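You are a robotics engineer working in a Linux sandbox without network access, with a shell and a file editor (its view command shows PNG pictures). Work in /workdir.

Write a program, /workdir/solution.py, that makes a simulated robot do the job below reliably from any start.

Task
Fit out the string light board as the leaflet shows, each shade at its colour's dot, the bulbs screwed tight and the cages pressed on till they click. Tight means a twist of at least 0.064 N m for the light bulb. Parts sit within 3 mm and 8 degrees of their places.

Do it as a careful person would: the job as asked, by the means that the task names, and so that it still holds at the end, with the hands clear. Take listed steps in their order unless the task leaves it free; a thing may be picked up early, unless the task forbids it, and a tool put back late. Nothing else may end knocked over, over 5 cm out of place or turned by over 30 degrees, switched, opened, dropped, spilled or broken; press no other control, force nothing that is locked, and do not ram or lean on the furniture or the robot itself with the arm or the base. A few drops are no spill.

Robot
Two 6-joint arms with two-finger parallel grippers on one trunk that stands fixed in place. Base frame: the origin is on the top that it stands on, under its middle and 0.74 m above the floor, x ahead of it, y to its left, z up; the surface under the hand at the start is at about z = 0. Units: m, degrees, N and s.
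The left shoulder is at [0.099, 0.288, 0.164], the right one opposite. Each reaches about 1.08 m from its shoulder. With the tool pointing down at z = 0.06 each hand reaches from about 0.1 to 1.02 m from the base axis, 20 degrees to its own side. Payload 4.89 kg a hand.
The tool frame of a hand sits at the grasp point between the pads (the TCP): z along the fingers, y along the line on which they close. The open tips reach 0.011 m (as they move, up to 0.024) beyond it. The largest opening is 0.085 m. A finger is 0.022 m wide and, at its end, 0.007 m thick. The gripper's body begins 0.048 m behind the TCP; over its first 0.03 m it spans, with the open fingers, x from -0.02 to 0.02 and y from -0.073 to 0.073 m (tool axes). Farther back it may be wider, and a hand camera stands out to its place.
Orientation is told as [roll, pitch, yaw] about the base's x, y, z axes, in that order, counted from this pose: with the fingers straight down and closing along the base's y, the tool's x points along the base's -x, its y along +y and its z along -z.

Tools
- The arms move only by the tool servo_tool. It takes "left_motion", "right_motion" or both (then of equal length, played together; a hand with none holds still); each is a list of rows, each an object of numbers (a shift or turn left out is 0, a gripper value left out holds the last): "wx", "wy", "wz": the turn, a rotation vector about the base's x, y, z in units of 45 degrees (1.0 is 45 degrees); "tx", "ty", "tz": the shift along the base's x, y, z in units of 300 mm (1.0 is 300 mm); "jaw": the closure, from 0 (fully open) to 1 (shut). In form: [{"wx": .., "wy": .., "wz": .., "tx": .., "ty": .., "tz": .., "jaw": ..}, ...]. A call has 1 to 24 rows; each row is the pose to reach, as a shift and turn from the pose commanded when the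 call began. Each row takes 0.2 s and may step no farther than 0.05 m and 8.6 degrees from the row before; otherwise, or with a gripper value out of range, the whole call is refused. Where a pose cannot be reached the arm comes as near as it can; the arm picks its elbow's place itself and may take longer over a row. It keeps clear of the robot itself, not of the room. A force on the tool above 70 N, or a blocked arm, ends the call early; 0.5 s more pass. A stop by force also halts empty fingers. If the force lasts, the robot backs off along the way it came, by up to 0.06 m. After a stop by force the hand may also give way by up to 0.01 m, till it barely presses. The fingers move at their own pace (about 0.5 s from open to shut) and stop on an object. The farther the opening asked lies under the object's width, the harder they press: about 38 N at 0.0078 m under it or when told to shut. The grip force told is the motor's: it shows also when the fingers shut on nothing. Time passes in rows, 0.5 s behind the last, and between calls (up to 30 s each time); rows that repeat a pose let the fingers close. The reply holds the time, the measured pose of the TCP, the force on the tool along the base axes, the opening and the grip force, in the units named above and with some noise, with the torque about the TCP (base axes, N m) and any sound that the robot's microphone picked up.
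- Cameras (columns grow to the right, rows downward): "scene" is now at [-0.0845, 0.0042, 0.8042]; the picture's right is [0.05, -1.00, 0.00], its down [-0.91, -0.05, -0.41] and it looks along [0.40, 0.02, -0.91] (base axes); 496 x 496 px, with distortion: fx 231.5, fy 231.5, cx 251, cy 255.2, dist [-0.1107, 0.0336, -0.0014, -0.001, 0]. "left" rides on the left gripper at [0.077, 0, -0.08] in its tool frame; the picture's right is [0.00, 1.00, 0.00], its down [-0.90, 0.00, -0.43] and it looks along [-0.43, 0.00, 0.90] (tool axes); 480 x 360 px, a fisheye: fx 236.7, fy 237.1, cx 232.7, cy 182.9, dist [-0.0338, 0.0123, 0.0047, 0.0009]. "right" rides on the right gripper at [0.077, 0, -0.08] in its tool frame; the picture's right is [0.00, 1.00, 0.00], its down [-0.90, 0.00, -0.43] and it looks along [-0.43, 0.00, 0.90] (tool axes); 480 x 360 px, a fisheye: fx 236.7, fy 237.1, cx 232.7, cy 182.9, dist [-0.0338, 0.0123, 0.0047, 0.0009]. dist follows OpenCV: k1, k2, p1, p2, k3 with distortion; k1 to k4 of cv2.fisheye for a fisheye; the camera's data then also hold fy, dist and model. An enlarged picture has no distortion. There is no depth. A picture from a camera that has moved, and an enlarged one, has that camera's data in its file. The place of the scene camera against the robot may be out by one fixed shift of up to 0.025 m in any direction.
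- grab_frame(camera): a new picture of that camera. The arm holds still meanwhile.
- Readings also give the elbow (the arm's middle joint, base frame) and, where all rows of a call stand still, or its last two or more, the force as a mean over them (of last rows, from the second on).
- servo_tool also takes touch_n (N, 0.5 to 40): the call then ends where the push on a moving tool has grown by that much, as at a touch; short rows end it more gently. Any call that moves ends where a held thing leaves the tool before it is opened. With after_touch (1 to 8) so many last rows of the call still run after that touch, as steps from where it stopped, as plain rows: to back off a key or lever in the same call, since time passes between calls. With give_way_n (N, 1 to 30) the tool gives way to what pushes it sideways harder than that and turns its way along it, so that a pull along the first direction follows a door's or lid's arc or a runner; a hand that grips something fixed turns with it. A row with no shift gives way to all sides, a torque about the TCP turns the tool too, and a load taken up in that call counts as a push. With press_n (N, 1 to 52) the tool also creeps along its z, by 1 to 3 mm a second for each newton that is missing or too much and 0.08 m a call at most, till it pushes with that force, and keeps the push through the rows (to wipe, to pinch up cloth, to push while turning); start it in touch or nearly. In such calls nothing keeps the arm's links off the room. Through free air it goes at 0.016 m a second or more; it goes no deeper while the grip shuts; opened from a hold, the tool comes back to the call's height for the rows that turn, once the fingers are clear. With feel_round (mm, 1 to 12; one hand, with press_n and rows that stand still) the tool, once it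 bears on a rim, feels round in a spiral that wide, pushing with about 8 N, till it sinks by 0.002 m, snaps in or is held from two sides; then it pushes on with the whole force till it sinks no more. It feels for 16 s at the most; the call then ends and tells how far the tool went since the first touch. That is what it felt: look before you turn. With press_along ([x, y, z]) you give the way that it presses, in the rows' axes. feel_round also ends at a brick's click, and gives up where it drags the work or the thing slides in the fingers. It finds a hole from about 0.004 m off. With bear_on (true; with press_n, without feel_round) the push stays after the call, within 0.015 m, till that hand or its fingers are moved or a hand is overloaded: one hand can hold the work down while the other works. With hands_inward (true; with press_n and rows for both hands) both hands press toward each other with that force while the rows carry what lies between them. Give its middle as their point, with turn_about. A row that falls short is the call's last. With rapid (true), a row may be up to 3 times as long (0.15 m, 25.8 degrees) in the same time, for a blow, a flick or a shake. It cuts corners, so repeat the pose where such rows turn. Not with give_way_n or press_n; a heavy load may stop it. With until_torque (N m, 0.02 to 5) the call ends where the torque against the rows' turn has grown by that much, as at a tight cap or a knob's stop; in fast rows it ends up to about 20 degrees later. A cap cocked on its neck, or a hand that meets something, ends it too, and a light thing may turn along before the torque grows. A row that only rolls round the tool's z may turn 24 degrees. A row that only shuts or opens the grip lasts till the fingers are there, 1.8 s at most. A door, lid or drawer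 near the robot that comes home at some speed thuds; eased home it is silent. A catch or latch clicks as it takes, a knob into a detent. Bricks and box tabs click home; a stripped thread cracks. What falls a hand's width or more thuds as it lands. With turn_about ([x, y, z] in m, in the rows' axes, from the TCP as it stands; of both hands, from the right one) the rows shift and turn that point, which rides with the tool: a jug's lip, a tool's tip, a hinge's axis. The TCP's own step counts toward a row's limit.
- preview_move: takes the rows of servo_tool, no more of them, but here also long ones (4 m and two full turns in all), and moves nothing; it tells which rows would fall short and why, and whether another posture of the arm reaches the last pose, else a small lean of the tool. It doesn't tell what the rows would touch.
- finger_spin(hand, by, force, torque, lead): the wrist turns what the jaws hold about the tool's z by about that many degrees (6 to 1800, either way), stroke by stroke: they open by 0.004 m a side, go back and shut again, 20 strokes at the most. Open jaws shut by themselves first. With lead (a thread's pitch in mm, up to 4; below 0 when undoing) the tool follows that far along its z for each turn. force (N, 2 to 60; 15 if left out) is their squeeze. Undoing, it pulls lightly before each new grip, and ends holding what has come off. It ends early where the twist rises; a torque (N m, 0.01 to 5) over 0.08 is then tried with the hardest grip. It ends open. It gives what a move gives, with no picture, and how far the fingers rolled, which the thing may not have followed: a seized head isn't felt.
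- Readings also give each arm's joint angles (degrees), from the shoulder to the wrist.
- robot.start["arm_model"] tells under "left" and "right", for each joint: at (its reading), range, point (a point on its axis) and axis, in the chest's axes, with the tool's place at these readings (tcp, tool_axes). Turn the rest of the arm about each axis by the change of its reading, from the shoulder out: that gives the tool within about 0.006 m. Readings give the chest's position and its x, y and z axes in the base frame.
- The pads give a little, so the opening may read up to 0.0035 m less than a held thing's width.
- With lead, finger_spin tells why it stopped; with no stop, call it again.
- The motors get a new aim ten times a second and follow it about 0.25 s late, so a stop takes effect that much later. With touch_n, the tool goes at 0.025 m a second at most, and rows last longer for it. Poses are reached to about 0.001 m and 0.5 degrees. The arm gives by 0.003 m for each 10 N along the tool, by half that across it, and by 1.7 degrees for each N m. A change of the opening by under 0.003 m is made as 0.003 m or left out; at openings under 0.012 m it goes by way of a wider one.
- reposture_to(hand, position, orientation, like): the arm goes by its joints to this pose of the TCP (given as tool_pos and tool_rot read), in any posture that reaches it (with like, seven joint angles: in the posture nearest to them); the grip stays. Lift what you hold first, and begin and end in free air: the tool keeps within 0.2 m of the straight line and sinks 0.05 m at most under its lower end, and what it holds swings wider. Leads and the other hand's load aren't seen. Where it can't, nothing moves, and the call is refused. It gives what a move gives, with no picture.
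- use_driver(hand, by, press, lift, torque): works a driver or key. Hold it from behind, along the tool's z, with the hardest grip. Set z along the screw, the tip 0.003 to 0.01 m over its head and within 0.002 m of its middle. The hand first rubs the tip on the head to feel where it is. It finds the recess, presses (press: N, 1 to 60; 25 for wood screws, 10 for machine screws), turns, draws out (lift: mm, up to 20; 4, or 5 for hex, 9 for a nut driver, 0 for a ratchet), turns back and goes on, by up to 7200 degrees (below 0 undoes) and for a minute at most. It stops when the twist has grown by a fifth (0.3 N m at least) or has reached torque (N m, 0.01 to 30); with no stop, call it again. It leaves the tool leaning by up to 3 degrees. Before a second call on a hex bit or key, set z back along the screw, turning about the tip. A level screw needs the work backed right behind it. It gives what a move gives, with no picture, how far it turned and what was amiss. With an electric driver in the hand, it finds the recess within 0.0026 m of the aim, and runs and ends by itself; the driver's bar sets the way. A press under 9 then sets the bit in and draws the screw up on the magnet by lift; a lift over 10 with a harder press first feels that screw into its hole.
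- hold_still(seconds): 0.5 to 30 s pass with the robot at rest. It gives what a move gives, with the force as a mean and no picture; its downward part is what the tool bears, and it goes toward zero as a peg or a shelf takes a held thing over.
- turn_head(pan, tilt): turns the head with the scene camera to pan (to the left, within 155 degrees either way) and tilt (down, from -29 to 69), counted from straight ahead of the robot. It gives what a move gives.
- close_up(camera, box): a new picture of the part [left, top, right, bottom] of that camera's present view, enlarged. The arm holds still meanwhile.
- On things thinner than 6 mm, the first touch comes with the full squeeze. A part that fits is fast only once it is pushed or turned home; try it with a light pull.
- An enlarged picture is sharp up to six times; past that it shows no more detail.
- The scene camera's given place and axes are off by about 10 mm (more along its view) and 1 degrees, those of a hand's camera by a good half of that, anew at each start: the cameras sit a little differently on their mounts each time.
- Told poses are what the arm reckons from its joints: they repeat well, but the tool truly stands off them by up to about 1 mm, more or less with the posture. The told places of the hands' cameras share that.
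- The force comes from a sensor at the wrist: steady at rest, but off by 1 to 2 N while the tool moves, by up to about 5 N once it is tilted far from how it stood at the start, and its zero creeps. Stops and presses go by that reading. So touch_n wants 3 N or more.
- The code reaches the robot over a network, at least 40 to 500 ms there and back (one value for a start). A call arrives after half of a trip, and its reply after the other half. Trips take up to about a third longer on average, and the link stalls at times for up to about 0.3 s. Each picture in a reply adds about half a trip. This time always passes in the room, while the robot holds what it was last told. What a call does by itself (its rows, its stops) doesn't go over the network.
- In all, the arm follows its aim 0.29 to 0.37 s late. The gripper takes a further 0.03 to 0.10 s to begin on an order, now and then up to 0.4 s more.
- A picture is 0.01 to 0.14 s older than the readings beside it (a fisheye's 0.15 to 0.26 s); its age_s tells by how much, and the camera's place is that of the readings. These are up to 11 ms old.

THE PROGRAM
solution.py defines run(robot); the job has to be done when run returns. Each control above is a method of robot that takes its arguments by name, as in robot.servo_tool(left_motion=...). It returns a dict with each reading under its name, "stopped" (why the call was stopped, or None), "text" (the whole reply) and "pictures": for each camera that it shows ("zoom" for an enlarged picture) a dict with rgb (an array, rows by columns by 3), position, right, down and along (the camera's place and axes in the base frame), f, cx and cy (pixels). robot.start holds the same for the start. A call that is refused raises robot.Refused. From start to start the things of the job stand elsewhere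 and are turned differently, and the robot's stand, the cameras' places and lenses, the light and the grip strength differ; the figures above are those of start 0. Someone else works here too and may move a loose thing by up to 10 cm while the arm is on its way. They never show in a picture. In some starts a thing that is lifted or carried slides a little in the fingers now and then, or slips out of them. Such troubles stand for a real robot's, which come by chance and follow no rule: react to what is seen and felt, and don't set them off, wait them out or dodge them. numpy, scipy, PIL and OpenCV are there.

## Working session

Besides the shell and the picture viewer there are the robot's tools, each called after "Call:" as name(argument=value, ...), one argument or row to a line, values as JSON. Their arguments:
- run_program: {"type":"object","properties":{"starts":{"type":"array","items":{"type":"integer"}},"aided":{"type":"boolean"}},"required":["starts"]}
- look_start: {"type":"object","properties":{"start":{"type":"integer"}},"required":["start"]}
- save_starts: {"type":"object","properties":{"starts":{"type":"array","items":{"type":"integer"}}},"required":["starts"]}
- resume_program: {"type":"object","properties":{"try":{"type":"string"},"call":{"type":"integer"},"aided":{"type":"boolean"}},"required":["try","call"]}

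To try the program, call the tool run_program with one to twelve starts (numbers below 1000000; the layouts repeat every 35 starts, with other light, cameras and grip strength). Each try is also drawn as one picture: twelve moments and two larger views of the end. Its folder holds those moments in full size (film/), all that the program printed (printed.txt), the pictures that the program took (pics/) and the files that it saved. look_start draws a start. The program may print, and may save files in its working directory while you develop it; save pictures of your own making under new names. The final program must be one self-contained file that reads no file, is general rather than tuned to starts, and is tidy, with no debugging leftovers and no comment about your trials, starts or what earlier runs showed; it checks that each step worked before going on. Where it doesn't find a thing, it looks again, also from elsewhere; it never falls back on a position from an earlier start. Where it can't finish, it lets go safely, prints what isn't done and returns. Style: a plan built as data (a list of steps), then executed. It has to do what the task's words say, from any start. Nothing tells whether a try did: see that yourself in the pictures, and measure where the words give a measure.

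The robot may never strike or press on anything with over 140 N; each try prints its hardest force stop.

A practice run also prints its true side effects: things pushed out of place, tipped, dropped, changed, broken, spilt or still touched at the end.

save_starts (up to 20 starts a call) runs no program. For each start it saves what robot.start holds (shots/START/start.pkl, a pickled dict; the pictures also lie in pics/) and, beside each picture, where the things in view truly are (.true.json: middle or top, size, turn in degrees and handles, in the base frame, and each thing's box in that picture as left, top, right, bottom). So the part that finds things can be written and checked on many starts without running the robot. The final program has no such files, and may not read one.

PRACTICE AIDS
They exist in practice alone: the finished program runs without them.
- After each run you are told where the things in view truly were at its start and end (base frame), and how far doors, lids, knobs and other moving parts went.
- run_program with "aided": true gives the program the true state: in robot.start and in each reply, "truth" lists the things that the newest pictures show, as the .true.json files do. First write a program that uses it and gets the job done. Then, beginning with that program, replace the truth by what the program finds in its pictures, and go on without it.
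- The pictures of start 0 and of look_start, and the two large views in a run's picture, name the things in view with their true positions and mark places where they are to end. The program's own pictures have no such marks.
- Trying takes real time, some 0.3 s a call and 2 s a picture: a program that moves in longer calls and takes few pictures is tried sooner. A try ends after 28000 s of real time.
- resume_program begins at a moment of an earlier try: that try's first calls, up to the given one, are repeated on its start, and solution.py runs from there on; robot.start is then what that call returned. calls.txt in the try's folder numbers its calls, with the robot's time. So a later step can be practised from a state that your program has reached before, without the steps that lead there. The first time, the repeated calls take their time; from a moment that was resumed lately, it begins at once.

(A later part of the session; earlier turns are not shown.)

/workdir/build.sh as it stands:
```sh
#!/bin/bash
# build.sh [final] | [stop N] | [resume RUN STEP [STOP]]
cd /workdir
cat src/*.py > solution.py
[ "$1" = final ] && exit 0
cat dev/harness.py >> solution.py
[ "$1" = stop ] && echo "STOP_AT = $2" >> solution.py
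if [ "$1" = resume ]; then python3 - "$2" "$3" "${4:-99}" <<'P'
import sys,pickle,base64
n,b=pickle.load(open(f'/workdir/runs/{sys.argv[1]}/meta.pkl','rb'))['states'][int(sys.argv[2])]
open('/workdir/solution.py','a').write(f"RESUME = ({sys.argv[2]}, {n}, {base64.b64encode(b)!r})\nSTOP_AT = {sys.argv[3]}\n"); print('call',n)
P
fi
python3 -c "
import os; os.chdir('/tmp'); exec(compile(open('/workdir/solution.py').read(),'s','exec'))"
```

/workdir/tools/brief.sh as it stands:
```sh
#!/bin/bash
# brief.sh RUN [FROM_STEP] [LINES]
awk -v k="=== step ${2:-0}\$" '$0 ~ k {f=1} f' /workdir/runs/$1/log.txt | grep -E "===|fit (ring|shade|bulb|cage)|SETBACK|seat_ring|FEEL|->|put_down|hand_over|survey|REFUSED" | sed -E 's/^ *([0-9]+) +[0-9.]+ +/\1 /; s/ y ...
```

Call:
run_program(
  starts=[12,14,17,19,36,38,39,40],
  aided=true,
)

```text
start 12: the program crashed; ended at 179 s after 88 calls; force stops 0; side effects: none; picture: runs/027_start12/film.png
truly, at the start (base frame, m): light board middle [0.37, -0.07, 0.031], turned -90.0 degrees; sealing ring middle [0.25, 0.049, 0.004], turned -165.0 degrees; red shade middle [0.239, -0.366, 0.009], turned 54.0 degrees; sealing ring middle [0.249, -0.062, 0.004], turned 159.0 degrees; yellow shade middle [0.205, 0.154, 0.009], turned -85.0 degrees; sealing ring middle [0.149, -0.025, 0.004], turned 57.0 degrees; green shade middle [0.154, 0.234, 0.009], turned 99.0 degrees; sealing ring middle [0.272, -0.139, 0.004], turned 143.0 degrees; blue shade middle [0.254, -0.279, 0.009], turned -90.0 degrees; sealing ring middle [0.165, -0.195, 0.004], turned 96.0 degrees; pink shade middle [0.223, 0.321, 0.009], turned -156.0 degrees; light bulb middle [0.461, 0.11, 0.019], turned -114.0 degrees; bulb cage middle [0.483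, 0.263, 0.025], turned -30.0 degrees; light bulb middle [0.48, -0.012, 0.044], turned -90.0 degrees; bulb cage middle [0.362, 0.303, 0.025], turned -27.0 degrees; light bulb middle [0.48, -0.07, 0.044], turned -90.0 degrees
truly, at the end (base frame, m): light board middle [0.37, -0.07, 0.031], turned -90.0 degrees; sealing ring middle [0.37, 0.099, 0.049], turned 2.0 degrees; red shade middle [0.239, -0.366, 0.009], turned 54.0 degrees; sealing ring middle [0.249, -0.062, 0.004], turned 159.0 degrees; yellow shade middle [0.205, 0.154, 0.009], turned -85.0 degrees; sealing ring middle [0.149, -0.025, 0.004], turned 57.0 degrees; green shade middle [0.154, 0.234, 0.009], turned 99.0 degrees; sealing ring middle [0.272, -0.139, 0.004], turned 143.0 degrees; blue shade middle [0.254, -0.279, 0.009], turned -90.0 degrees; sealing ring middle [0.165, -0.195, 0.004], turned 96.0 degrees; pink shade middle [0.223, 0.321, 0.009], turned -156.0 degrees; light bulb middle [0.461, 0.11, 0.019], turned -114.0 degrees; bulb cage middle [0.483, 0.263, 0.025], turned -30.0 degrees; light bulb middle [0.48, -0.012, 0.044], turned -90.0 degrees; bulb cage middle [0.362, 0.303, 0.025], turned -27.0 degrees; light bulb middle [0.48, -0.07, 0.044], turned -90.0 degrees
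calls 88 t 178 pics 32 cpu 21
Traceback (most recent call last):
  File "solution.py", line 1944, in run
    try: _run(spy)
         ~~~~^^^^^
  File "solution.py", line 1795, in run
    elif not job.attempt(step.action, step):
             ~~~~~~~~~~~^^^^^^^^^^^^^^^^^^^
  File "solution.py", line 1929, in _attempt
    b = _io.BytesIO(); _P(b).dump(self); _STATES[k] = (_S["n"], b.getvalue())
                       ~~~~~~~~~~^^^^^^
_pickle.PicklingError: Can't pickle <class '<run_path>.Pick'>: import of module '<run_path>' failed

start 14: the program crashed; ended at 149 s after 78 calls; force stops 0; side effects: none; picture: runs/027_start14/film.png
truly, at the start (base frame, m): light board middle [0.32, -0.12, 0.031], turned -90.0 degrees; sealing ring middle [0.22, -0.014, 0.004], turned 140.0 degrees; red shade middle [0.314, -0.566, 0.009], turned -80.0 degrees; sealing ring middle [0.07, -0.142, 0.004], turned -61.0 degrees; yellow shade middle [0.198, 0.079, 0.009], turned 5.0 degrees; sealing ring middle [0.137, -0.17, 0.004], turned -91.0 degrees; green shade middle [0.171, 0.179, 0.009], turned -78.0 degrees; sealing ring middle [0.203, -0.102, 0.004], turned -118.0 degrees; blue shade middle [0.197, -0.321, 0.009], turned -80.0 degrees; sealing ring middle [0.078, -0.224, 0.004], turned 147.0 degrees; pink shade middle [0.068, 0.253, 0.009], turned 47.0 degrees; light bulb middle [0.43, 0.016, 0.044], turned -96.0 degrees; bulb cage middle [0.285, 0.178, 0.025], turned -8.0 degrees; light bulb middle [0.424, -0.042, 0.044], turned -96.0 degrees; bulb cage middle [0.425, 0.298, 0.025], turned -138.0 degrees; light bulb middle [0.418, -0.1, 0.044], turned -96.0 degrees
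truly, at the end (base frame, m): light board middle [0.32, -0.12, 0.031], turned -90.0 degrees; sealing ring middle [0.32, 0.049, 0.049], turned -46.0 degrees; red shade middle [0.314, -0.566, 0.009], turned -80.0 degrees; sealing ring middle [0.07, -0.142, 0.004], turned -61.0 degrees; yellow shade middle [0.198, 0.079, 0.009], turned 5.0 degrees; sealing ring middle [0.137, -0.17, 0.004], turned -91.0 degrees; green shade middle [0.171, 0.179, 0.009], turned -78.0 degrees; sealing ring middle [0.203, -0.102, 0.004], turned -118.0 degrees; blue shade middle [0.197, -0.321, 0.009], turned -80.0 degrees; sealing ring middle [0.078, -0.224, 0.004], turned 147.0 degrees; pink shade middle [0.068, 0.253, 0.009], turned 47.0 degrees; light bulb middle [0.43, 0.016, 0.044], turned -96.0 degrees; bulb cage middle [0.285, 0.178, 0.025], turned -8.0 degrees; light bulb middle [0.424, -0.042, 0.044], turned -96.0 degrees; bulb cage middle [0.425, 0.298, 0.025], turned -138.0 degrees; light bulb middle [0.418, -0.1, 0.044], turned -96.0 degrees
calls 78 t 148 pics 31 cpu 20
Traceback (most recent call last):
  File "solution.py", line 1944, in run
    try: _run(spy)
         ~~~~^^^^^
  File "solution.py", line 1795, in run
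    elif not job.attempt(step.action, step):
             ~~~~~~~~~~~^^^^^^^^^^^^^^^^^^^
  File "solution.py", line 1929, in _attempt
    b = _io.BytesIO(); _P(b).dump(self); _STATES[k] = (_S["n"], b.getvalue())
                       ~~~~~~~~~~^^^^^^
_pickle.PicklingError: Can't pickle <class '<run_path>.Pick'>: import of module '<run_path>' failed

start 17: the program crashed; ended at 195 s after 88 calls; force stops 0; side effects: none; picture: runs/027_start17/film.png
truly, at the start (base frame, m): light board middle [0.356, -0.058, 0.031], turned -88.0 degrees; sealing ring middle [0.167, 0.137, 0.004], turned 71.0 degrees; red shade middle [0.08, -0.235, 0.009], turned -39.0 degrees; sealing ring middle [0.254, 0.001, 0.004], turned -22.0 degrees; yellow shade middle [0.265, 0.135, 0.009], turned -90.0 degrees; sealing ring middle [0.26, -0.19, 0.004], turned -94.0 degrees; green shade middle [0.234, 0.232, 0.009], turned 76.0 degrees; sealing ring middle [0.238, -0.127, 0.004], turned -75.0 degrees; blue shade middle [0.231, -0.303, 0.009], turned -1.0 degrees; sealing ring middle [0.079, -0.127, 0.004], turned -3.0 degrees; pink shade middle [0.172, 0.331, 0.009], turned -73.0 degrees; light bulb middle [0.475, 0.101, 0.018], turned 82.0 degrees; bulb cage middle [0.395, 0.28, 0.038], turned -68.0 degrees; light bulb middle [0.48, -0.012, 0.044], turned -90.0 degrees; bulb cage middle [0.286, 0.32, 0.025], turned -45.0 degrees; light bulb middle [0.48, -0.07, 0.044], turned -90.0 degrees
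truly, at the end (base frame, m): light board middle [0.356, -0.058, 0.031], turned -88.0 degrees; sealing ring middle [0.167, 0.137, 0.004], turned 71.0 degrees; red shade middle [0.08, -0.235, 0.009], turned -39.0 degrees; sealing ring middle [0.352, 0.113, 0.049], turned 141.0 degrees; yellow shade middle [0.265, 0.135, 0.009], turned -90.0 degrees; sealing ring middle [0.26, -0.19, 0.004], turned -94.0 degrees; green shade middle [0.234, 0.232, 0.009], turned 76.0 degrees; sealing ring middle [0.238, -0.127, 0.004], turned -75.0 degrees; blue shade middle [0.231, -0.303, 0.009], turned -1.0 degrees; sealing ring middle [0.079, -0.127, 0.004], turned -3.0 degrees; pink shade middle [0.172, 0.331, 0.009], turned -73.0 degrees; light bulb middle [0.475, 0.101, 0.018], turned 82.0 degrees; bulb cage middle [0.395, 0.28, 0.038], turned -68.0 degrees; light bulb middle [0.48, -0.012, 0.044], turned -90.0 degrees; bulb cage middle [0.286, 0.32, 0.025], turned -45.0 degrees; light bulb middle [0.48, -0.07, 0.044], turned -90.0 degrees
calls 88 t 194 pics 32 cpu 21
Traceback (most recent call last):
  File "solution.py", line 1944, in run
    try: _run(spy)
         ~~~~^^^^^
  File "solution.py", line 1795, in run
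    elif not job.attempt(step.action, step):
             ~~~~~~~~~~~^^^^^^^^^^^^^^^^^^^
  File "solution.py", line 1929, in _attempt
    b = _io.BytesIO(); _P(b).dump(self); _STATES[k] = (_S["n"], b.getvalue())
                       ~~~~~~~~~~^^^^^^
_pickle.PicklingError: Can't pickle <class '<run_path>.Pick'>: import of module '<run_path>' failed

start 19: the program crashed; ended at 141 s after 78 calls; force stops 0; side effects: none; picture: runs/027_start19/film.png
truly, at the start (base frame, m): light board middle [0.37, -0.07, 0.031], turned -90.0 degrees; sealing ring middle [0.256, 0.132, 0.004], turned -86.0 degrees; red shade middle [0.24, -0.345, 0.009], turned -122.0 degrees; sealing ring middle [0.273, 0.022, 0.004], turned 110.0 degrees; yellow shade middle [0.145, 0.127, 0.009], turned -166.0 degrees; sealing ring middle [0.262, -0.09, 0.004], turned 109.0 degrees; green shade middle [0.314, 0.231, 0.009], turned 107.0 degrees; sealing ring middle [0.127, -0.153, 0.004], turned 88.0 degrees; blue shade middle [0.147, -0.245, 0.009], turned -152.0 degrees; sealing ring middle [0.286, -0.233, 0.004], turned -170.0 degrees; pink shade middle [0.212, 0.325, 0.009], turned -114.0 degrees; light bulb middle [0.472, 0.013, 0.044], turned -86.0 degrees; bulb cage middle [0.413, 0.265, 0.038], turned -87.0 degrees; light bulb middle [0.476, -0.045, 0.044], turned -86.0 degrees; bulb cage middle [0.308, 0.337, 0.025], turned -13.0 degrees; light bulb middle [0.48, -0.103, 0.044], turned -86.0 degrees
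truly, at the end (base frame, m): light board middle [0.37, -0.07, 0.031], turned -90.0 degrees; sealing ring middle [0.256, 0.132, 0.004], turned -86.0 degrees; red shade middle [0.24, -0.345, 0.009], turned -122.0 degrees; sealing ring middle [0.37, 0.1, 0.049], turned -78.0 degrees; yellow shade middle [0.145, 0.127, 0.009], turned -166.0 degrees; sealing ring middle [0.262, -0.09, 0.004], turned 109.0 degrees; green shade middle [0.314, 0.231, 0.009], turned 107.0 degrees; sealing ring middle [0.127, -0.153, 0.004], turned 88.0 degrees; blue shade middle [0.147, -0.245, 0.009], turned -152.0 degrees; sealing ring middle [0.286, -0.233, 0.004], turned -170.0 degrees; pink shade middle [0.212, 0.325, 0.009], turned -114.0 degrees; light bulb middle [0.472, 0.013, 0.044], turned -86.0 degrees; bulb cage middle [0.413, 0.265, 0.038], turned -87.0 degrees; light bulb middle [0.476, -0.045, 0.044], turned -86.0 degrees; bulb cage middle [0.308, 0.337, 0.025], turned -13.0 degrees; light bulb middle [0.48, -0.103, 0.044], turned -86.0 degrees
calls 78 t 141 pics 31 cpu 21
Traceback (most recent call last):
  File "solution.py", line 1944, in run
    try: _run(spy)
         ~~~~^^^^^
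  File "solution.py", line 1795, in run
    elif not job.attempt(step.action, step):
             ~~~~~~~~~~~^^^^^^^^^^^^^^^^^^^
  File "solution.py", line 1929, in _attempt
    b = _io.BytesIO(); _P(b).dump(self); _STATES[k] = (_S["n"], b.getvalue())
                       ~~~~~~~~~~^^^^^^
_pickle.PicklingError: Can't pickle <class '<run_path>.Pick'>: import of module '<run_path>' failed

start 36: the program crashed; ended at 173 s after 89 calls; force stops 0; side effects: none; picture: runs/027_start36/film.png
truly, at the start (base frame, m): light board middle [0.375, -0.157, 0.031], turned -89.0 degrees; sealing ring middle [0.271, -0.066, 0.004], turned -95.0 degrees; red shade middle [0.143, -0.534, 0.009], turned 86.0 degrees; sealing ring middle [0.162, -0.082, 0.004], turned 128.0 degrees; yellow shade middle [0.266, 0.043, 0.009], turned -117.0 degrees; sealing ring middle [0.173, -0.166, 0.004], turned -174.0 degrees; green shade middle [0.223, 0.162, 0.009], turned -87.0 degrees; sealing ring middle [0.242, -0.175, 0.004], turned -169.0 degrees; blue shade middle [0.265, -0.427, 0.009], turned -69.0 degrees; sealing ring middle [0.284, -0.265, 0.004], turned -96.0 degrees; pink shade middle [0.292, 0.293, 0.009], turned -5.0 degrees; light bulb middle [0.491, -0.052, 0.044], turned -89.0 degrees; bulb cage middle [0.342, 0.151, 0.025], turned 140.0 degrees; light bulb middle [0.492, -0.11, 0.044], turned -89.0 degrees; bulb cage middle [0.461, 0.165, 0.025], turned -46.0 degrees; light bulb middle [0.492, -0.168, 0.044], turned -89.0 degrees
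truly, at the end (base frame, m): light board middle [0.375, -0.157, 0.031], turned -89.0 degrees; sealing ring middle [0.37, 0.014, 0.049], turned 71.0 degrees; red shade middle [0.143, -0.534, 0.009], turned 86.0 degrees; sealing ring middle [0.162, -0.082, 0.004], turned 128.0 degrees; yellow shade middle [0.266, 0.043, 0.009], turned -117.0 degrees; sealing ring middle [0.173, -0.166, 0.004], turned -174.0 degrees; green shade middle [0.223, 0.162, 0.009], turned -87.0 degrees; sealing ring middle [0.242, -0.175, 0.004], turned -169.0 degrees; blue shade middle [0.265, -0.427, 0.009], turned -69.0 degrees; sealing ring middle [0.284, -0.265, 0.004], turned -96.0 degrees; pink shade middle [0.292, 0.293, 0.009], turned -5.0 degrees; light bulb middle [0.491, -0.052, 0.044], turned -89.0 degrees; bulb cage middle [0.342, 0.151, 0.025], turned 140.0 degrees; light bulb middle [0.492, -0.11, 0.044], turned -89.0 degrees; bulb cage middle [0.461, 0.165, 0.025], turned -46.0 degrees; light bulb middle [0.492, -0.168, 0.044], turned -89.0 degrees
calls 89 t 173 pics 32 cpu 21
Traceback (most recent call last):
  File "solution.py", line 1944, in run
    try: _run(spy)
         ~~~~^^^^^
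  File "solution.py", line 1795, in run
    elif not job.attempt(step.action, step):
             ~~~~~~~~~~~^^^^^^^^^^^^^^^^^^^
  File "solution.py", line 1929, in _attempt
    b = _io.BytesIO(); _P(b).dump(self); _STATES[k] = (_S["n"], b.getvalue())
                       ~~~~~~~~~~^^^^^^
_pickle.PicklingError: Can't pickle <class '<run_path>.Pick'>: import of module '<run_path>' failed

start 38: the program crashed; ended at 163 s after 92 calls; force stops 0; side effects: none; picture: runs/027_start38/film.png
truly, at the start (base frame, m): light board middle [0.37, -0.12, 0.031], turned -90.0 degrees; sealing ring middle [0.185, -0.032, 0.004], turned -70.0 degrees; red shade middle [0.198, -0.502, 0.009], turned 47.0 degrees; sealing ring middle [0.282, 0.014, 0.004], turned 34.0 degrees; yellow shade middle [0.1, 0.035, 0.009], turned -104.0 degrees; sealing ring middle [0.208, -0.141, 0.004], turned -84.0 degrees; green shade middle [0.26, 0.181, 0.009], turned -79.0 degrees; sealing ring middle [0.127, -0.14, 0.004], turned -153.0 degrees; blue shade middle [0.139, -0.299, 0.009], turned 11.0 degrees; sealing ring middle [0.285, -0.303, 0.004], turned -63.0 degrees; pink shade middle [0.236, 0.301, 0.009], turned 134.0 degrees; light bulb middle [0.458, -0.074, 0.044], turned -84.0 degrees; bulb cage middle [0.373, 0.177, 0.025], turned -124.0 degrees; light bulb middle [0.464, -0.132, 0.044], turned -84.0 degrees; bulb cage middle [0.497, 0.291, 0.025], turned -11.0 degrees; light bulb middle [0.47, -0.189, 0.044], turned -84.0 degrees
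truly, at the end (base frame, m): light board middle [0.37, -0.12, 0.031], turned -90.0 degrees; sealing ring middle [0.185, -0.032, 0.004], turned -70.0 degrees; red shade middle [0.198, -0.502, 0.009], turned 47.0 degrees; sealing ring middle [0.37, 0.05, 0.049], turned -165.0 degrees; yellow shade middle [0.1, 0.035, 0.009], turned -104.0 degrees; sealing ring middle [0.208, -0.141, 0.004], turned -84.0 degrees; green shade middle [0.26, 0.181, 0.009], turned -79.0 degrees; sealing ring middle [0.127, -0.14, 0.004], turned -153.0 degrees; blue shade middle [0.139, -0.299, 0.009], turned 11.0 degrees; sealing ring middle [0.285, -0.303, 0.004], turned -63.0 degrees; pink shade middle [0.236, 0.301, 0.009], turned 134.0 degrees; light bulb middle [0.458, -0.074, 0.044], turned -84.0 degrees; bulb cage middle [0.373, 0.177, 0.025], turned -124.0 degrees; light bulb middle [0.464, -0.132, 0.044], turned -84.0 degrees; bulb cage middle [0.497, 0.291, 0.025], turned -11.0 degrees; light bulb middle [0.47, -0.189, 0.044], turned -84.0 degrees
calls 92 t 162 pics 32 cpu 22
Traceback (most recent call last):
  File "solution.py", line 1944, in run
    try: _run(spy)
         ~~~~^^^^^
  File "solution.py", line 1795, in run
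    elif not job.attempt(step.action, step):
             ~~~~~~~~~~~^^^^^^^^^^^^^^^^^^^
  File "solution.py", line 1929, in _attempt
    b = _io.BytesIO(); _P(b).dump(self); _STATES[k] = (_S["n"], b.getvalue())
                       ~~~~~~~~~~^^^^^^
_pickle.PicklingError: Can't pickle <class '<run_path>.Pick'>: import of module '<run_path>' failed

start 39: the program crashed; ended at 151 s after 78 calls; force stops 0; side effects: none; picture: runs/027_start39/film.png
truly, at the start (base frame, m): light board middle [0.357, -0.029, 0.031], turned -91.0 degrees; sealing ring middle [0.099, 0.047, 0.004], turned -99.0 degrees; red shade middle [0.188, -0.369, 0.009], turned 14.0 degrees; sealing ring middle [0.17, 0.075, 0.004], turned -164.0 degrees; yellow shade middle [0.207, 0.198, 0.009], turned -153.0 degrees; sealing ring middle [0.272, 0.089, 0.004], turned -106.0 degrees; green shade middle [0.207, 0.325, 0.009], turned 169.0 degrees; sealing ring middle [0.259, 0.007, 0.004], turned 170.0 degrees; blue shade middle [0.228, -0.234, 0.009], turned 171.0 degrees; sealing ring middle [0.258, -0.054, 0.004], turned -167.0 degrees; pink shade middle [0.385, 0.401, 0.009], turned -35.0 degrees; light bulb middle [0.475, 0.152, 0.044], turned -88.0 degrees; bulb cage middle [0.325, 0.279, 0.025], turned 132.0 degrees; light bulb middle [0.477, 0.094, 0.044], turned -88.0 degrees; bulb cage middle [0.548, 0.361, 0.025], turned 133.0 degrees; light bulb middle [0.479, 0.036, 0.044], turned -88.0 degrees
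truly, at the end (base frame, m): light board middle [0.357, -0.029, 0.031], turned -91.0 degrees; sealing ring middle [0.099, 0.047, 0.004], turned -99.0 degrees; red shade middle [0.188, -0.369, 0.009], turned 14.0 degrees; sealing ring middle [0.17, 0.075, 0.004], turned -164.0 degrees; yellow shade middle [0.207, 0.198, 0.009], turned -153.0 degrees; sealing ring middle [0.359, 0.141, 0.049], turned 67.0 degrees; green shade middle [0.207, 0.325, 0.009], turned 169.0 degrees; sealing ring middle [0.259, 0.007, 0.004], turned 170.0 degrees; blue shade middle [0.228, -0.234, 0.009], turned 171.0 degrees; sealing ring middle [0.258, -0.054, 0.004], turned -167.0 degrees; pink shade middle [0.385, 0.401, 0.009], turned -35.0 degrees; light bulb middle [0.475, 0.152, 0.044], turned -88.0 degrees; bulb cage middle [0.325, 0.279, 0.025], turned 132.0 degrees; light bulb middle [0.477, 0.094, 0.044], turned -88.0 degrees; light bulb middle [0.479, 0.036, 0.044], turned -88.0 degrees; bulb cage middle [0.478, 0.249, 0.025], turned -156.0 degrees
calls 78 t 150 pics 31 cpu 21
Traceback (most recent call last):
  File "solution.py", line 1944, in run
    try: _run(spy)
         ~~~~^^^^^
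  File "solution.py", line 1795, in run
    elif not job.attempt(step.action, step):
             ~~~~~~~~~~~^^^^^^^^^^^^^^^^^^^
  File "solution.py", line 1929, in _attempt
    b = _io.BytesIO(); _P(b).dump(self); _STATES[k] = (_S["n"], b.getvalue())
                       ~~~~~~~~~~^^^^^^
_pickle.PicklingError: Can't pickle <class '<run_path>.Pick'>: import of module '<run_path>' failed

start 40: the program crashed; ended at 177 s after 88 calls; force stops 0; side effects: none; picture: runs/027_start40/film.png
truly, at the start (base frame, m): light board middle [0.384, -0.1, 0.031], turned -88.0 degrees; sealing ring middle [0.189, 0.097, 0.004], turned 120.0 degrees; red shade middle [0.295, -0.454, 0.009], turned -126.0 degrees; sealing ring middle [0.115, -0.099, 0.004], turned -109.0 degrees; yellow shade middle [0.273, 0.064, 0.009], turned -50.0 degrees; sealing ring middle [0.288, -0.041, 0.004], turned -7.0 degrees; green shade middle [0.177, 0.26, 0.009], turned 174.0 degrees; sealing ring middle [0.29, -0.14, 0.004], turned 98.0 degrees; blue shade middle [0.145, -0.246, 0.009], turned 44.0 degrees; sealing ring middle [0.178, -0.129, 0.004], turned -83.0 degrees; pink shade middle [0.321, 0.363, 0.009], turned 43.0 degrees; light bulb middle [0.482, 0.099, 0.044], turned -91.0 degrees; bulb cage middle [0.373, 0.239, 0.025], turned -24.0 degrees; light bulb middle [0.481, 0.041, 0.044], turned -91.0 degrees; bulb cage middle [0.444, 0.361, 0.038], turned -108.0 degrees; light bulb middle [0.48, -0.017, 0.044], turned -91.0 degrees
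truly, at the end (base frame, m): light board middle [0.384, -0.1, 0.031], turned -88.0 degrees; sealing ring middle [0.378, 0.069, 0.049], turned -78.0 degrees; red shade middle [0.295, -0.454, 0.009], turned -126.0 degrees; sealing ring middle [0.115, -0.099, 0.004], turned -109.0 degrees; yellow shade middle [0.273, 0.064, 0.009], turned -50.0 degrees; sealing ring middle [0.288, -0.041, 0.004], turned -7.0 degrees; green shade middle [0.177, 0.26, 0.009], turned 174.0 degrees; sealing ring middle [0.29, -0.14, 0.004], turned 98.0 degrees; blue shade middle [0.145, -0.246, 0.009], turned 44.0 degrees; sealing ring middle [0.178, -0.129, 0.004], turned -83.0 degrees; pink shade middle [0.321, 0.363, 0.009], turned 43.0 degrees; light bulb middle [0.482, 0.099, 0.044], turned -91.0 degrees; bulb cage middle [0.373, 0.239, 0.025], turned -24.0 degrees; light bulb middle [0.481, 0.041, 0.044], turned -91.0 degrees; bulb cage middle [0.444, 0.361, 0.038], turned -108.0 degrees; light bulb middle [0.48, -0.017, 0.044], turned -91.0 degrees
calls 88 t 177 pics 32 cpu 22
Traceback (most recent call last):
  File "solution.py", line 1944, in run
    try: _run(spy)
         ~~~~^^^^^
  File "solution.py", line 1795, in run
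    elif not job.attempt(step.action, step):
             ~~~~~~~~~~~^^^^^^^^^^^^^^^^^^^
  File "solution.py", line 1929, in _attempt
    b = _io.BytesIO(); _P(b).dump(self); _STATES[k] = (_S["n"], b.getvalue())
                       ~~~~~~~~~~^^^^^^
_pickle.PicklingError: Can't pickle <class '<run_path>.Pick'>: import of module '<run_path>' failed
```

```bash
cd /workdir && sed -i 's/Bench, Part, Solid, Step))/Bench, Part, Solid, Step, Pick, Hold))/' dev/harness.py && ./build.sh && echo "ONLY = (4,)" >> solution.py && rm -rf runs/027_*
```

```text
(no output)
```

Call:
run_program(
  starts=[14],
  aided=true,
)

```text
start 14: the program crashed; ended at 188 s after 92 calls; force stops 0; side effects: none; picture: runs/028_start14/film.png
truly, at the start (base frame, m): light board middle [0.32, -0.12, 0.031], turned -90.0 degrees; sealing ring middle [0.22, -0.014, 0.004], turned 140.0 degrees; red shade middle [0.314, -0.566, 0.009], turned -80.0 degrees; sealing ring middle [0.07, -0.142, 0.004], turned -61.0 degrees; yellow shade middle [0.198, 0.079, 0.009], turned 5.0 degrees; sealing ring middle [0.137, -0.17, 0.004], turned -91.0 degrees; green shade middle [0.171, 0.179, 0.009], turned -78.0 degrees; sealing ring middle [0.203, -0.102, 0.004], turned -118.0 degrees; blue shade middle [0.197, -0.321, 0.009], turned -80.0 degrees; sealing ring middle [0.078, -0.224, 0.004], turned 147.0 degrees; pink shade middle [0.068, 0.253, 0.009], turned 47.0 degrees; light bulb middle [0.43, 0.016, 0.044], turned -96.0 degrees; bulb cage middle [0.285, 0.178, 0.025], turned -8.0 degrees; light bulb middle [0.424, -0.042, 0.044], turned -96.0 degrees; bulb cage middle [0.425, 0.298, 0.025], turned -138.0 degrees; light bulb middle [0.418, -0.1, 0.044], turned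 -96.0 degrees
truly, at the end (base frame, m): light board middle [0.32, -0.12, 0.031], turned -90.0 degrees; sealing ring middle [0.32, -0.263, 0.049], turned -42.0 degrees; red shade middle [0.314, -0.566, 0.009], turned -80.0 degrees; sealing ring middle [0.07, -0.142, 0.004], turned -61.0 degrees; yellow shade middle [0.198, 0.079, 0.009], turned 5.0 degrees; sealing ring middle [0.137, -0.17, 0.004], turned -91.0 degrees; green shade middle [0.171, 0.179, 0.009], turned -78.0 degrees; sealing ring middle [0.203, -0.102, 0.004], turned -118.0 degrees; blue shade middle [0.197, -0.321, 0.009], turned -80.0 degrees; sealing ring middle [0.078, -0.224, 0.004], turned 147.0 degrees; pink shade middle [0.068, 0.253, 0.009], turned 47.0 degrees; light bulb middle [0.43, 0.016, 0.044], turned -96.0 degrees; bulb cage middle [0.285, 0.178, 0.025], turned -8.0 degrees; light bulb middle [0.424, -0.042, 0.044], turned -96.0 degrees; bulb cage middle [0.425, 0.298, 0.025], turned -138.0 degrees; light bulb middle [0.418, -0.1, 0.044], turned -96.0 degrees
calls 92 t 188 pics 33 cpu 21
Traceback (most recent call last):
  File "solution.py", line 1944, in run
    try: _run(spy)
         ~~~~^^^^^
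  File "solution.py", line 1795, in run
    elif not job.attempt(step.action, step):
             ~~~~~~~~~~~^^^^^^^^^^^^^^^^^^^
  File "solution.py", line 1929, in _attempt
    b = _io.BytesIO(); _P(b).dump(self); _STATES[k] = (_S["n"], b.getvalue())
                       ~~~~~~~~~~^^^^^^
_pickle.PicklingError: Can't pickle <class '<run_path>.Pick'>: import of module '<run_path>' failed
```

```bash
cd /workdir && grep -n '"cls", o' dev/harness.py | cut -c1-200
```

```text
112:        if isinstance(o, type) and o in (Job, Rig, Hand, Arm, Camera, Bench, Part, Solid, Step): return ("cls", o.__name__)
```

```bash
cd /workdir && sed -i 's/Part, Solid, Step): return/Part, Solid, Step, Pick, Hold): return/' dev/harness.py && ./build.sh && echo "ONLY = (4,)" >> solution.py && rm -rf runs/028_* && cd /tmp && python3 - <<'P'
import runpy,io,numpy as np
g=runpy.run_path('/workdir/solution.py')
p=g['Pick'](0,0,None,None,g['HOLDS']['ring'][0],np.eye(4),0,None); b=io.BytesIO(); g['_P'](b).dump(p); print(type(g['_U'](io.BytesIO(b.getvalue())).load()))
P
```

```text
<class '<run_path>.Pick'>
```

Call:
run_program(
  starts=[14],
  aided=true,
)

```text
start 14: the program ran to its end; ended at 349 s after 185 calls; force stops 0; side effects: none; picture: runs/029_start14/film.png
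truly, at the start (base frame, m): light board middle [0.32, -0.12, 0.031], turned -90.0 degrees; sealing ring middle [0.22, -0.014, 0.004], turned 140.0 degrees; red shade middle [0.314, -0.566, 0.009], turned -80.0 degrees; sealing ring middle [0.07, -0.142, 0.004], turned -61.0 degrees; yellow shade middle [0.198, 0.079, 0.009], turned 5.0 degrees; sealing ring middle [0.137, -0.17, 0.004], turned -91.0 degrees; green shade middle [0.171, 0.179, 0.009], turned -78.0 degrees; sealing ring middle [0.203, -0.102, 0.004], turned -118.0 degrees; blue shade middle [0.197, -0.321, 0.009], turned -80.0 degrees; sealing ring middle [0.078, -0.224, 0.004], turned 147.0 degrees; pink shade middle [0.068, 0.253, 0.009], turned 47.0 degrees; light bulb middle [0.43, 0.016, 0.044], turned -96.0 degrees; bulb cage middle [0.285, 0.178, 0.025], turned -8.0 degrees; light bulb middle [0.424, -0.042, 0.044], turned -96.0 degrees; bulb cage middle [0.425, 0.298, 0.025], turned -138.0 degrees; light bulb middle [0.418, -0.1, 0.044], turned -96.0 degrees
truly, at the end (base frame, m): light board middle [0.32, -0.12, 0.031], turned -90.0 degrees; sealing ring middle [0.32, -0.263, 0.049], turned -46.0 degrees; red shade middle [0.314, -0.566, 0.009], turned -80.0 degrees; sealing ring middle [0.07, -0.142, 0.004], turned -61.0 degrees; yellow shade middle [0.198, 0.079, 0.009], turned 5.0 degrees; sealing ring middle [0.137, -0.17, 0.004], turned -91.0 degrees; green shade middle [0.171, 0.179, 0.009], turned -78.0 degrees; sealing ring middle [0.203, -0.102, 0.004], turned -118.0 degrees; blue shade middle [0.197, -0.321, 0.009], turned -80.0 degrees; sealing ring middle [0.078, -0.224, 0.004], turned 147.0 degrees; pink shade middle [0.32, -0.262, 0.062], turned -14.0 degrees; light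 bulb middle [0.43, 0.016, 0.044], turned -96.0 degrees; bulb cage middle [0.285, 0.178, 0.025], turned -8.0 degrees; light bulb middle [0.424, -0.042, 0.044], turned -96.0 degrees; bulb cage middle [0.425, 0.298, 0.025], turned -138.0 degrees; light bulb middle [0.418, -0.1, 0.044], turned -96.0 degrees
The board is fitted out.
calls 185 t 349 pics 43 cpu 24
```

```bash
cd /workdir && ./tools/brief.sh 029_start14 4 40; grep -E "grasp" runs/029_start14/log.txt | cut -c1-130; ./build.sh
```

```text
63 === step 4
65 fit ring sup0.97 at(219.4,-14.9,4.0) tilt1.5 mv(0.4,-1.9,0.0) err(-0.6,-0.9,0.0) tilt0
73 fit ring sup0.90 at(319.7,-261.2,73.7) tilt0.4 mv(-0.3,0.3,1.2) err(0.7,-0.2,0.7) tilt1
78 fit ring sup0.83 at(320.3,-262.8,49.3) tilt0.1 mv(-0.7,-1.2,0.3) err(0.3,0.2,0.3) tilt0
78 -> True
78 === step 9
83 fit shade sup0.97 at(67.2,255.1,8.6) tilt0.4 mv(0.2,0.1,0.1) err(-0.8,2.1,-0.4) tilt0
91 fit shade sup0.85 at(319.5,-260.3,77.3) tilt0.5 mv(-1.4,1.5,0.0) err(-0.5,1.7,0.3) tilt0
99 fit shade sup0.92 at(320.2,-261.4,61.7) tilt0.0 mv(0.2,0.2,-0.0) err(0.2,0.6,-0.3) tilt0
99 -> True
99 === step 18
101 fit bulb sup1.00 at(411.9,-156.5,43.5) tilt0.1 mv(1.9,-1.5,-0.5) err(-6.1,-56.5,-0.5) tilt0
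108 fit bulb sup0.78 at(318.6,-261.5,115.2) tilt0.2 mv(-1.1,0.1,-0.8) err(-99.4,-161.5,71.2) tilt0
118 fit bulb sup0.99 at(320.2,-261.9,86.7) tilt0.0 mv(-0.1,-0.1,1.6) err(-97.8,-161.9,42.7) tilt0
118 -> True
118 === step 19
119 fit bulb sup0.99 at(320.2,-261.9,86.7) tilt0.0 mv(-0.1,-0.1,1.7) err(-97.8,-161.9,42.7) tilt0
119 -> True
163 fit bulb sup1.00 at(320.1,-261.8,80.0) tilt0.0 mv(-0.3,-0.1,-0.1) err(-97.9,-161.8,36.0) tilt0
163 -> True
163 === step 28
165 fit cage sup0.68 at(411.9,-383.3,37.8) tilt0.1 mv(0.9,0.7,-0.2) err(126.9,-561.3,12.8) tilt90
172 fit cage sup0.66 at(319.3,-261.4,162.5) tilt0.3 mv(-1.1,0.2,-0.7) err(34.3,-439.4,137.5) tilt90
178 fit cage sup0.59 at(320.1,-261.8,95.6) tilt0.1 mv(-0.3,-0.0,0.1) err(35.1,-439.8,70.6) tilt90
178 -> True
178 === step 29
179 fit cage sup0.60 at(320.0,-261.8,95.7) tilt0.1 mv(-0.3,-0.0,0.2) err(35.0,-439.8,70.7) tilt90
179 -> True
  73  141.6      grasp (-0.3,0.0,20.5) (0.005,-0.000,-1.000) left corr (-1.9,1.6,-3.6)
  91  181.6      grasp (1.2,0.0,14.3) (-0.003,0.000,-1.000) right corr (3.2,1.6,-10.3)
 108  208.9      grasp (0.6,0.0,25.0) (-0.000,0.000,-1.000) right corr (3.0,1.6,-10.3)
 172  326.5      grasp (1.0,0.0,22.8) (0.004,-0.000,-1.000) right corr (2.8,1.6,-10.3)
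```

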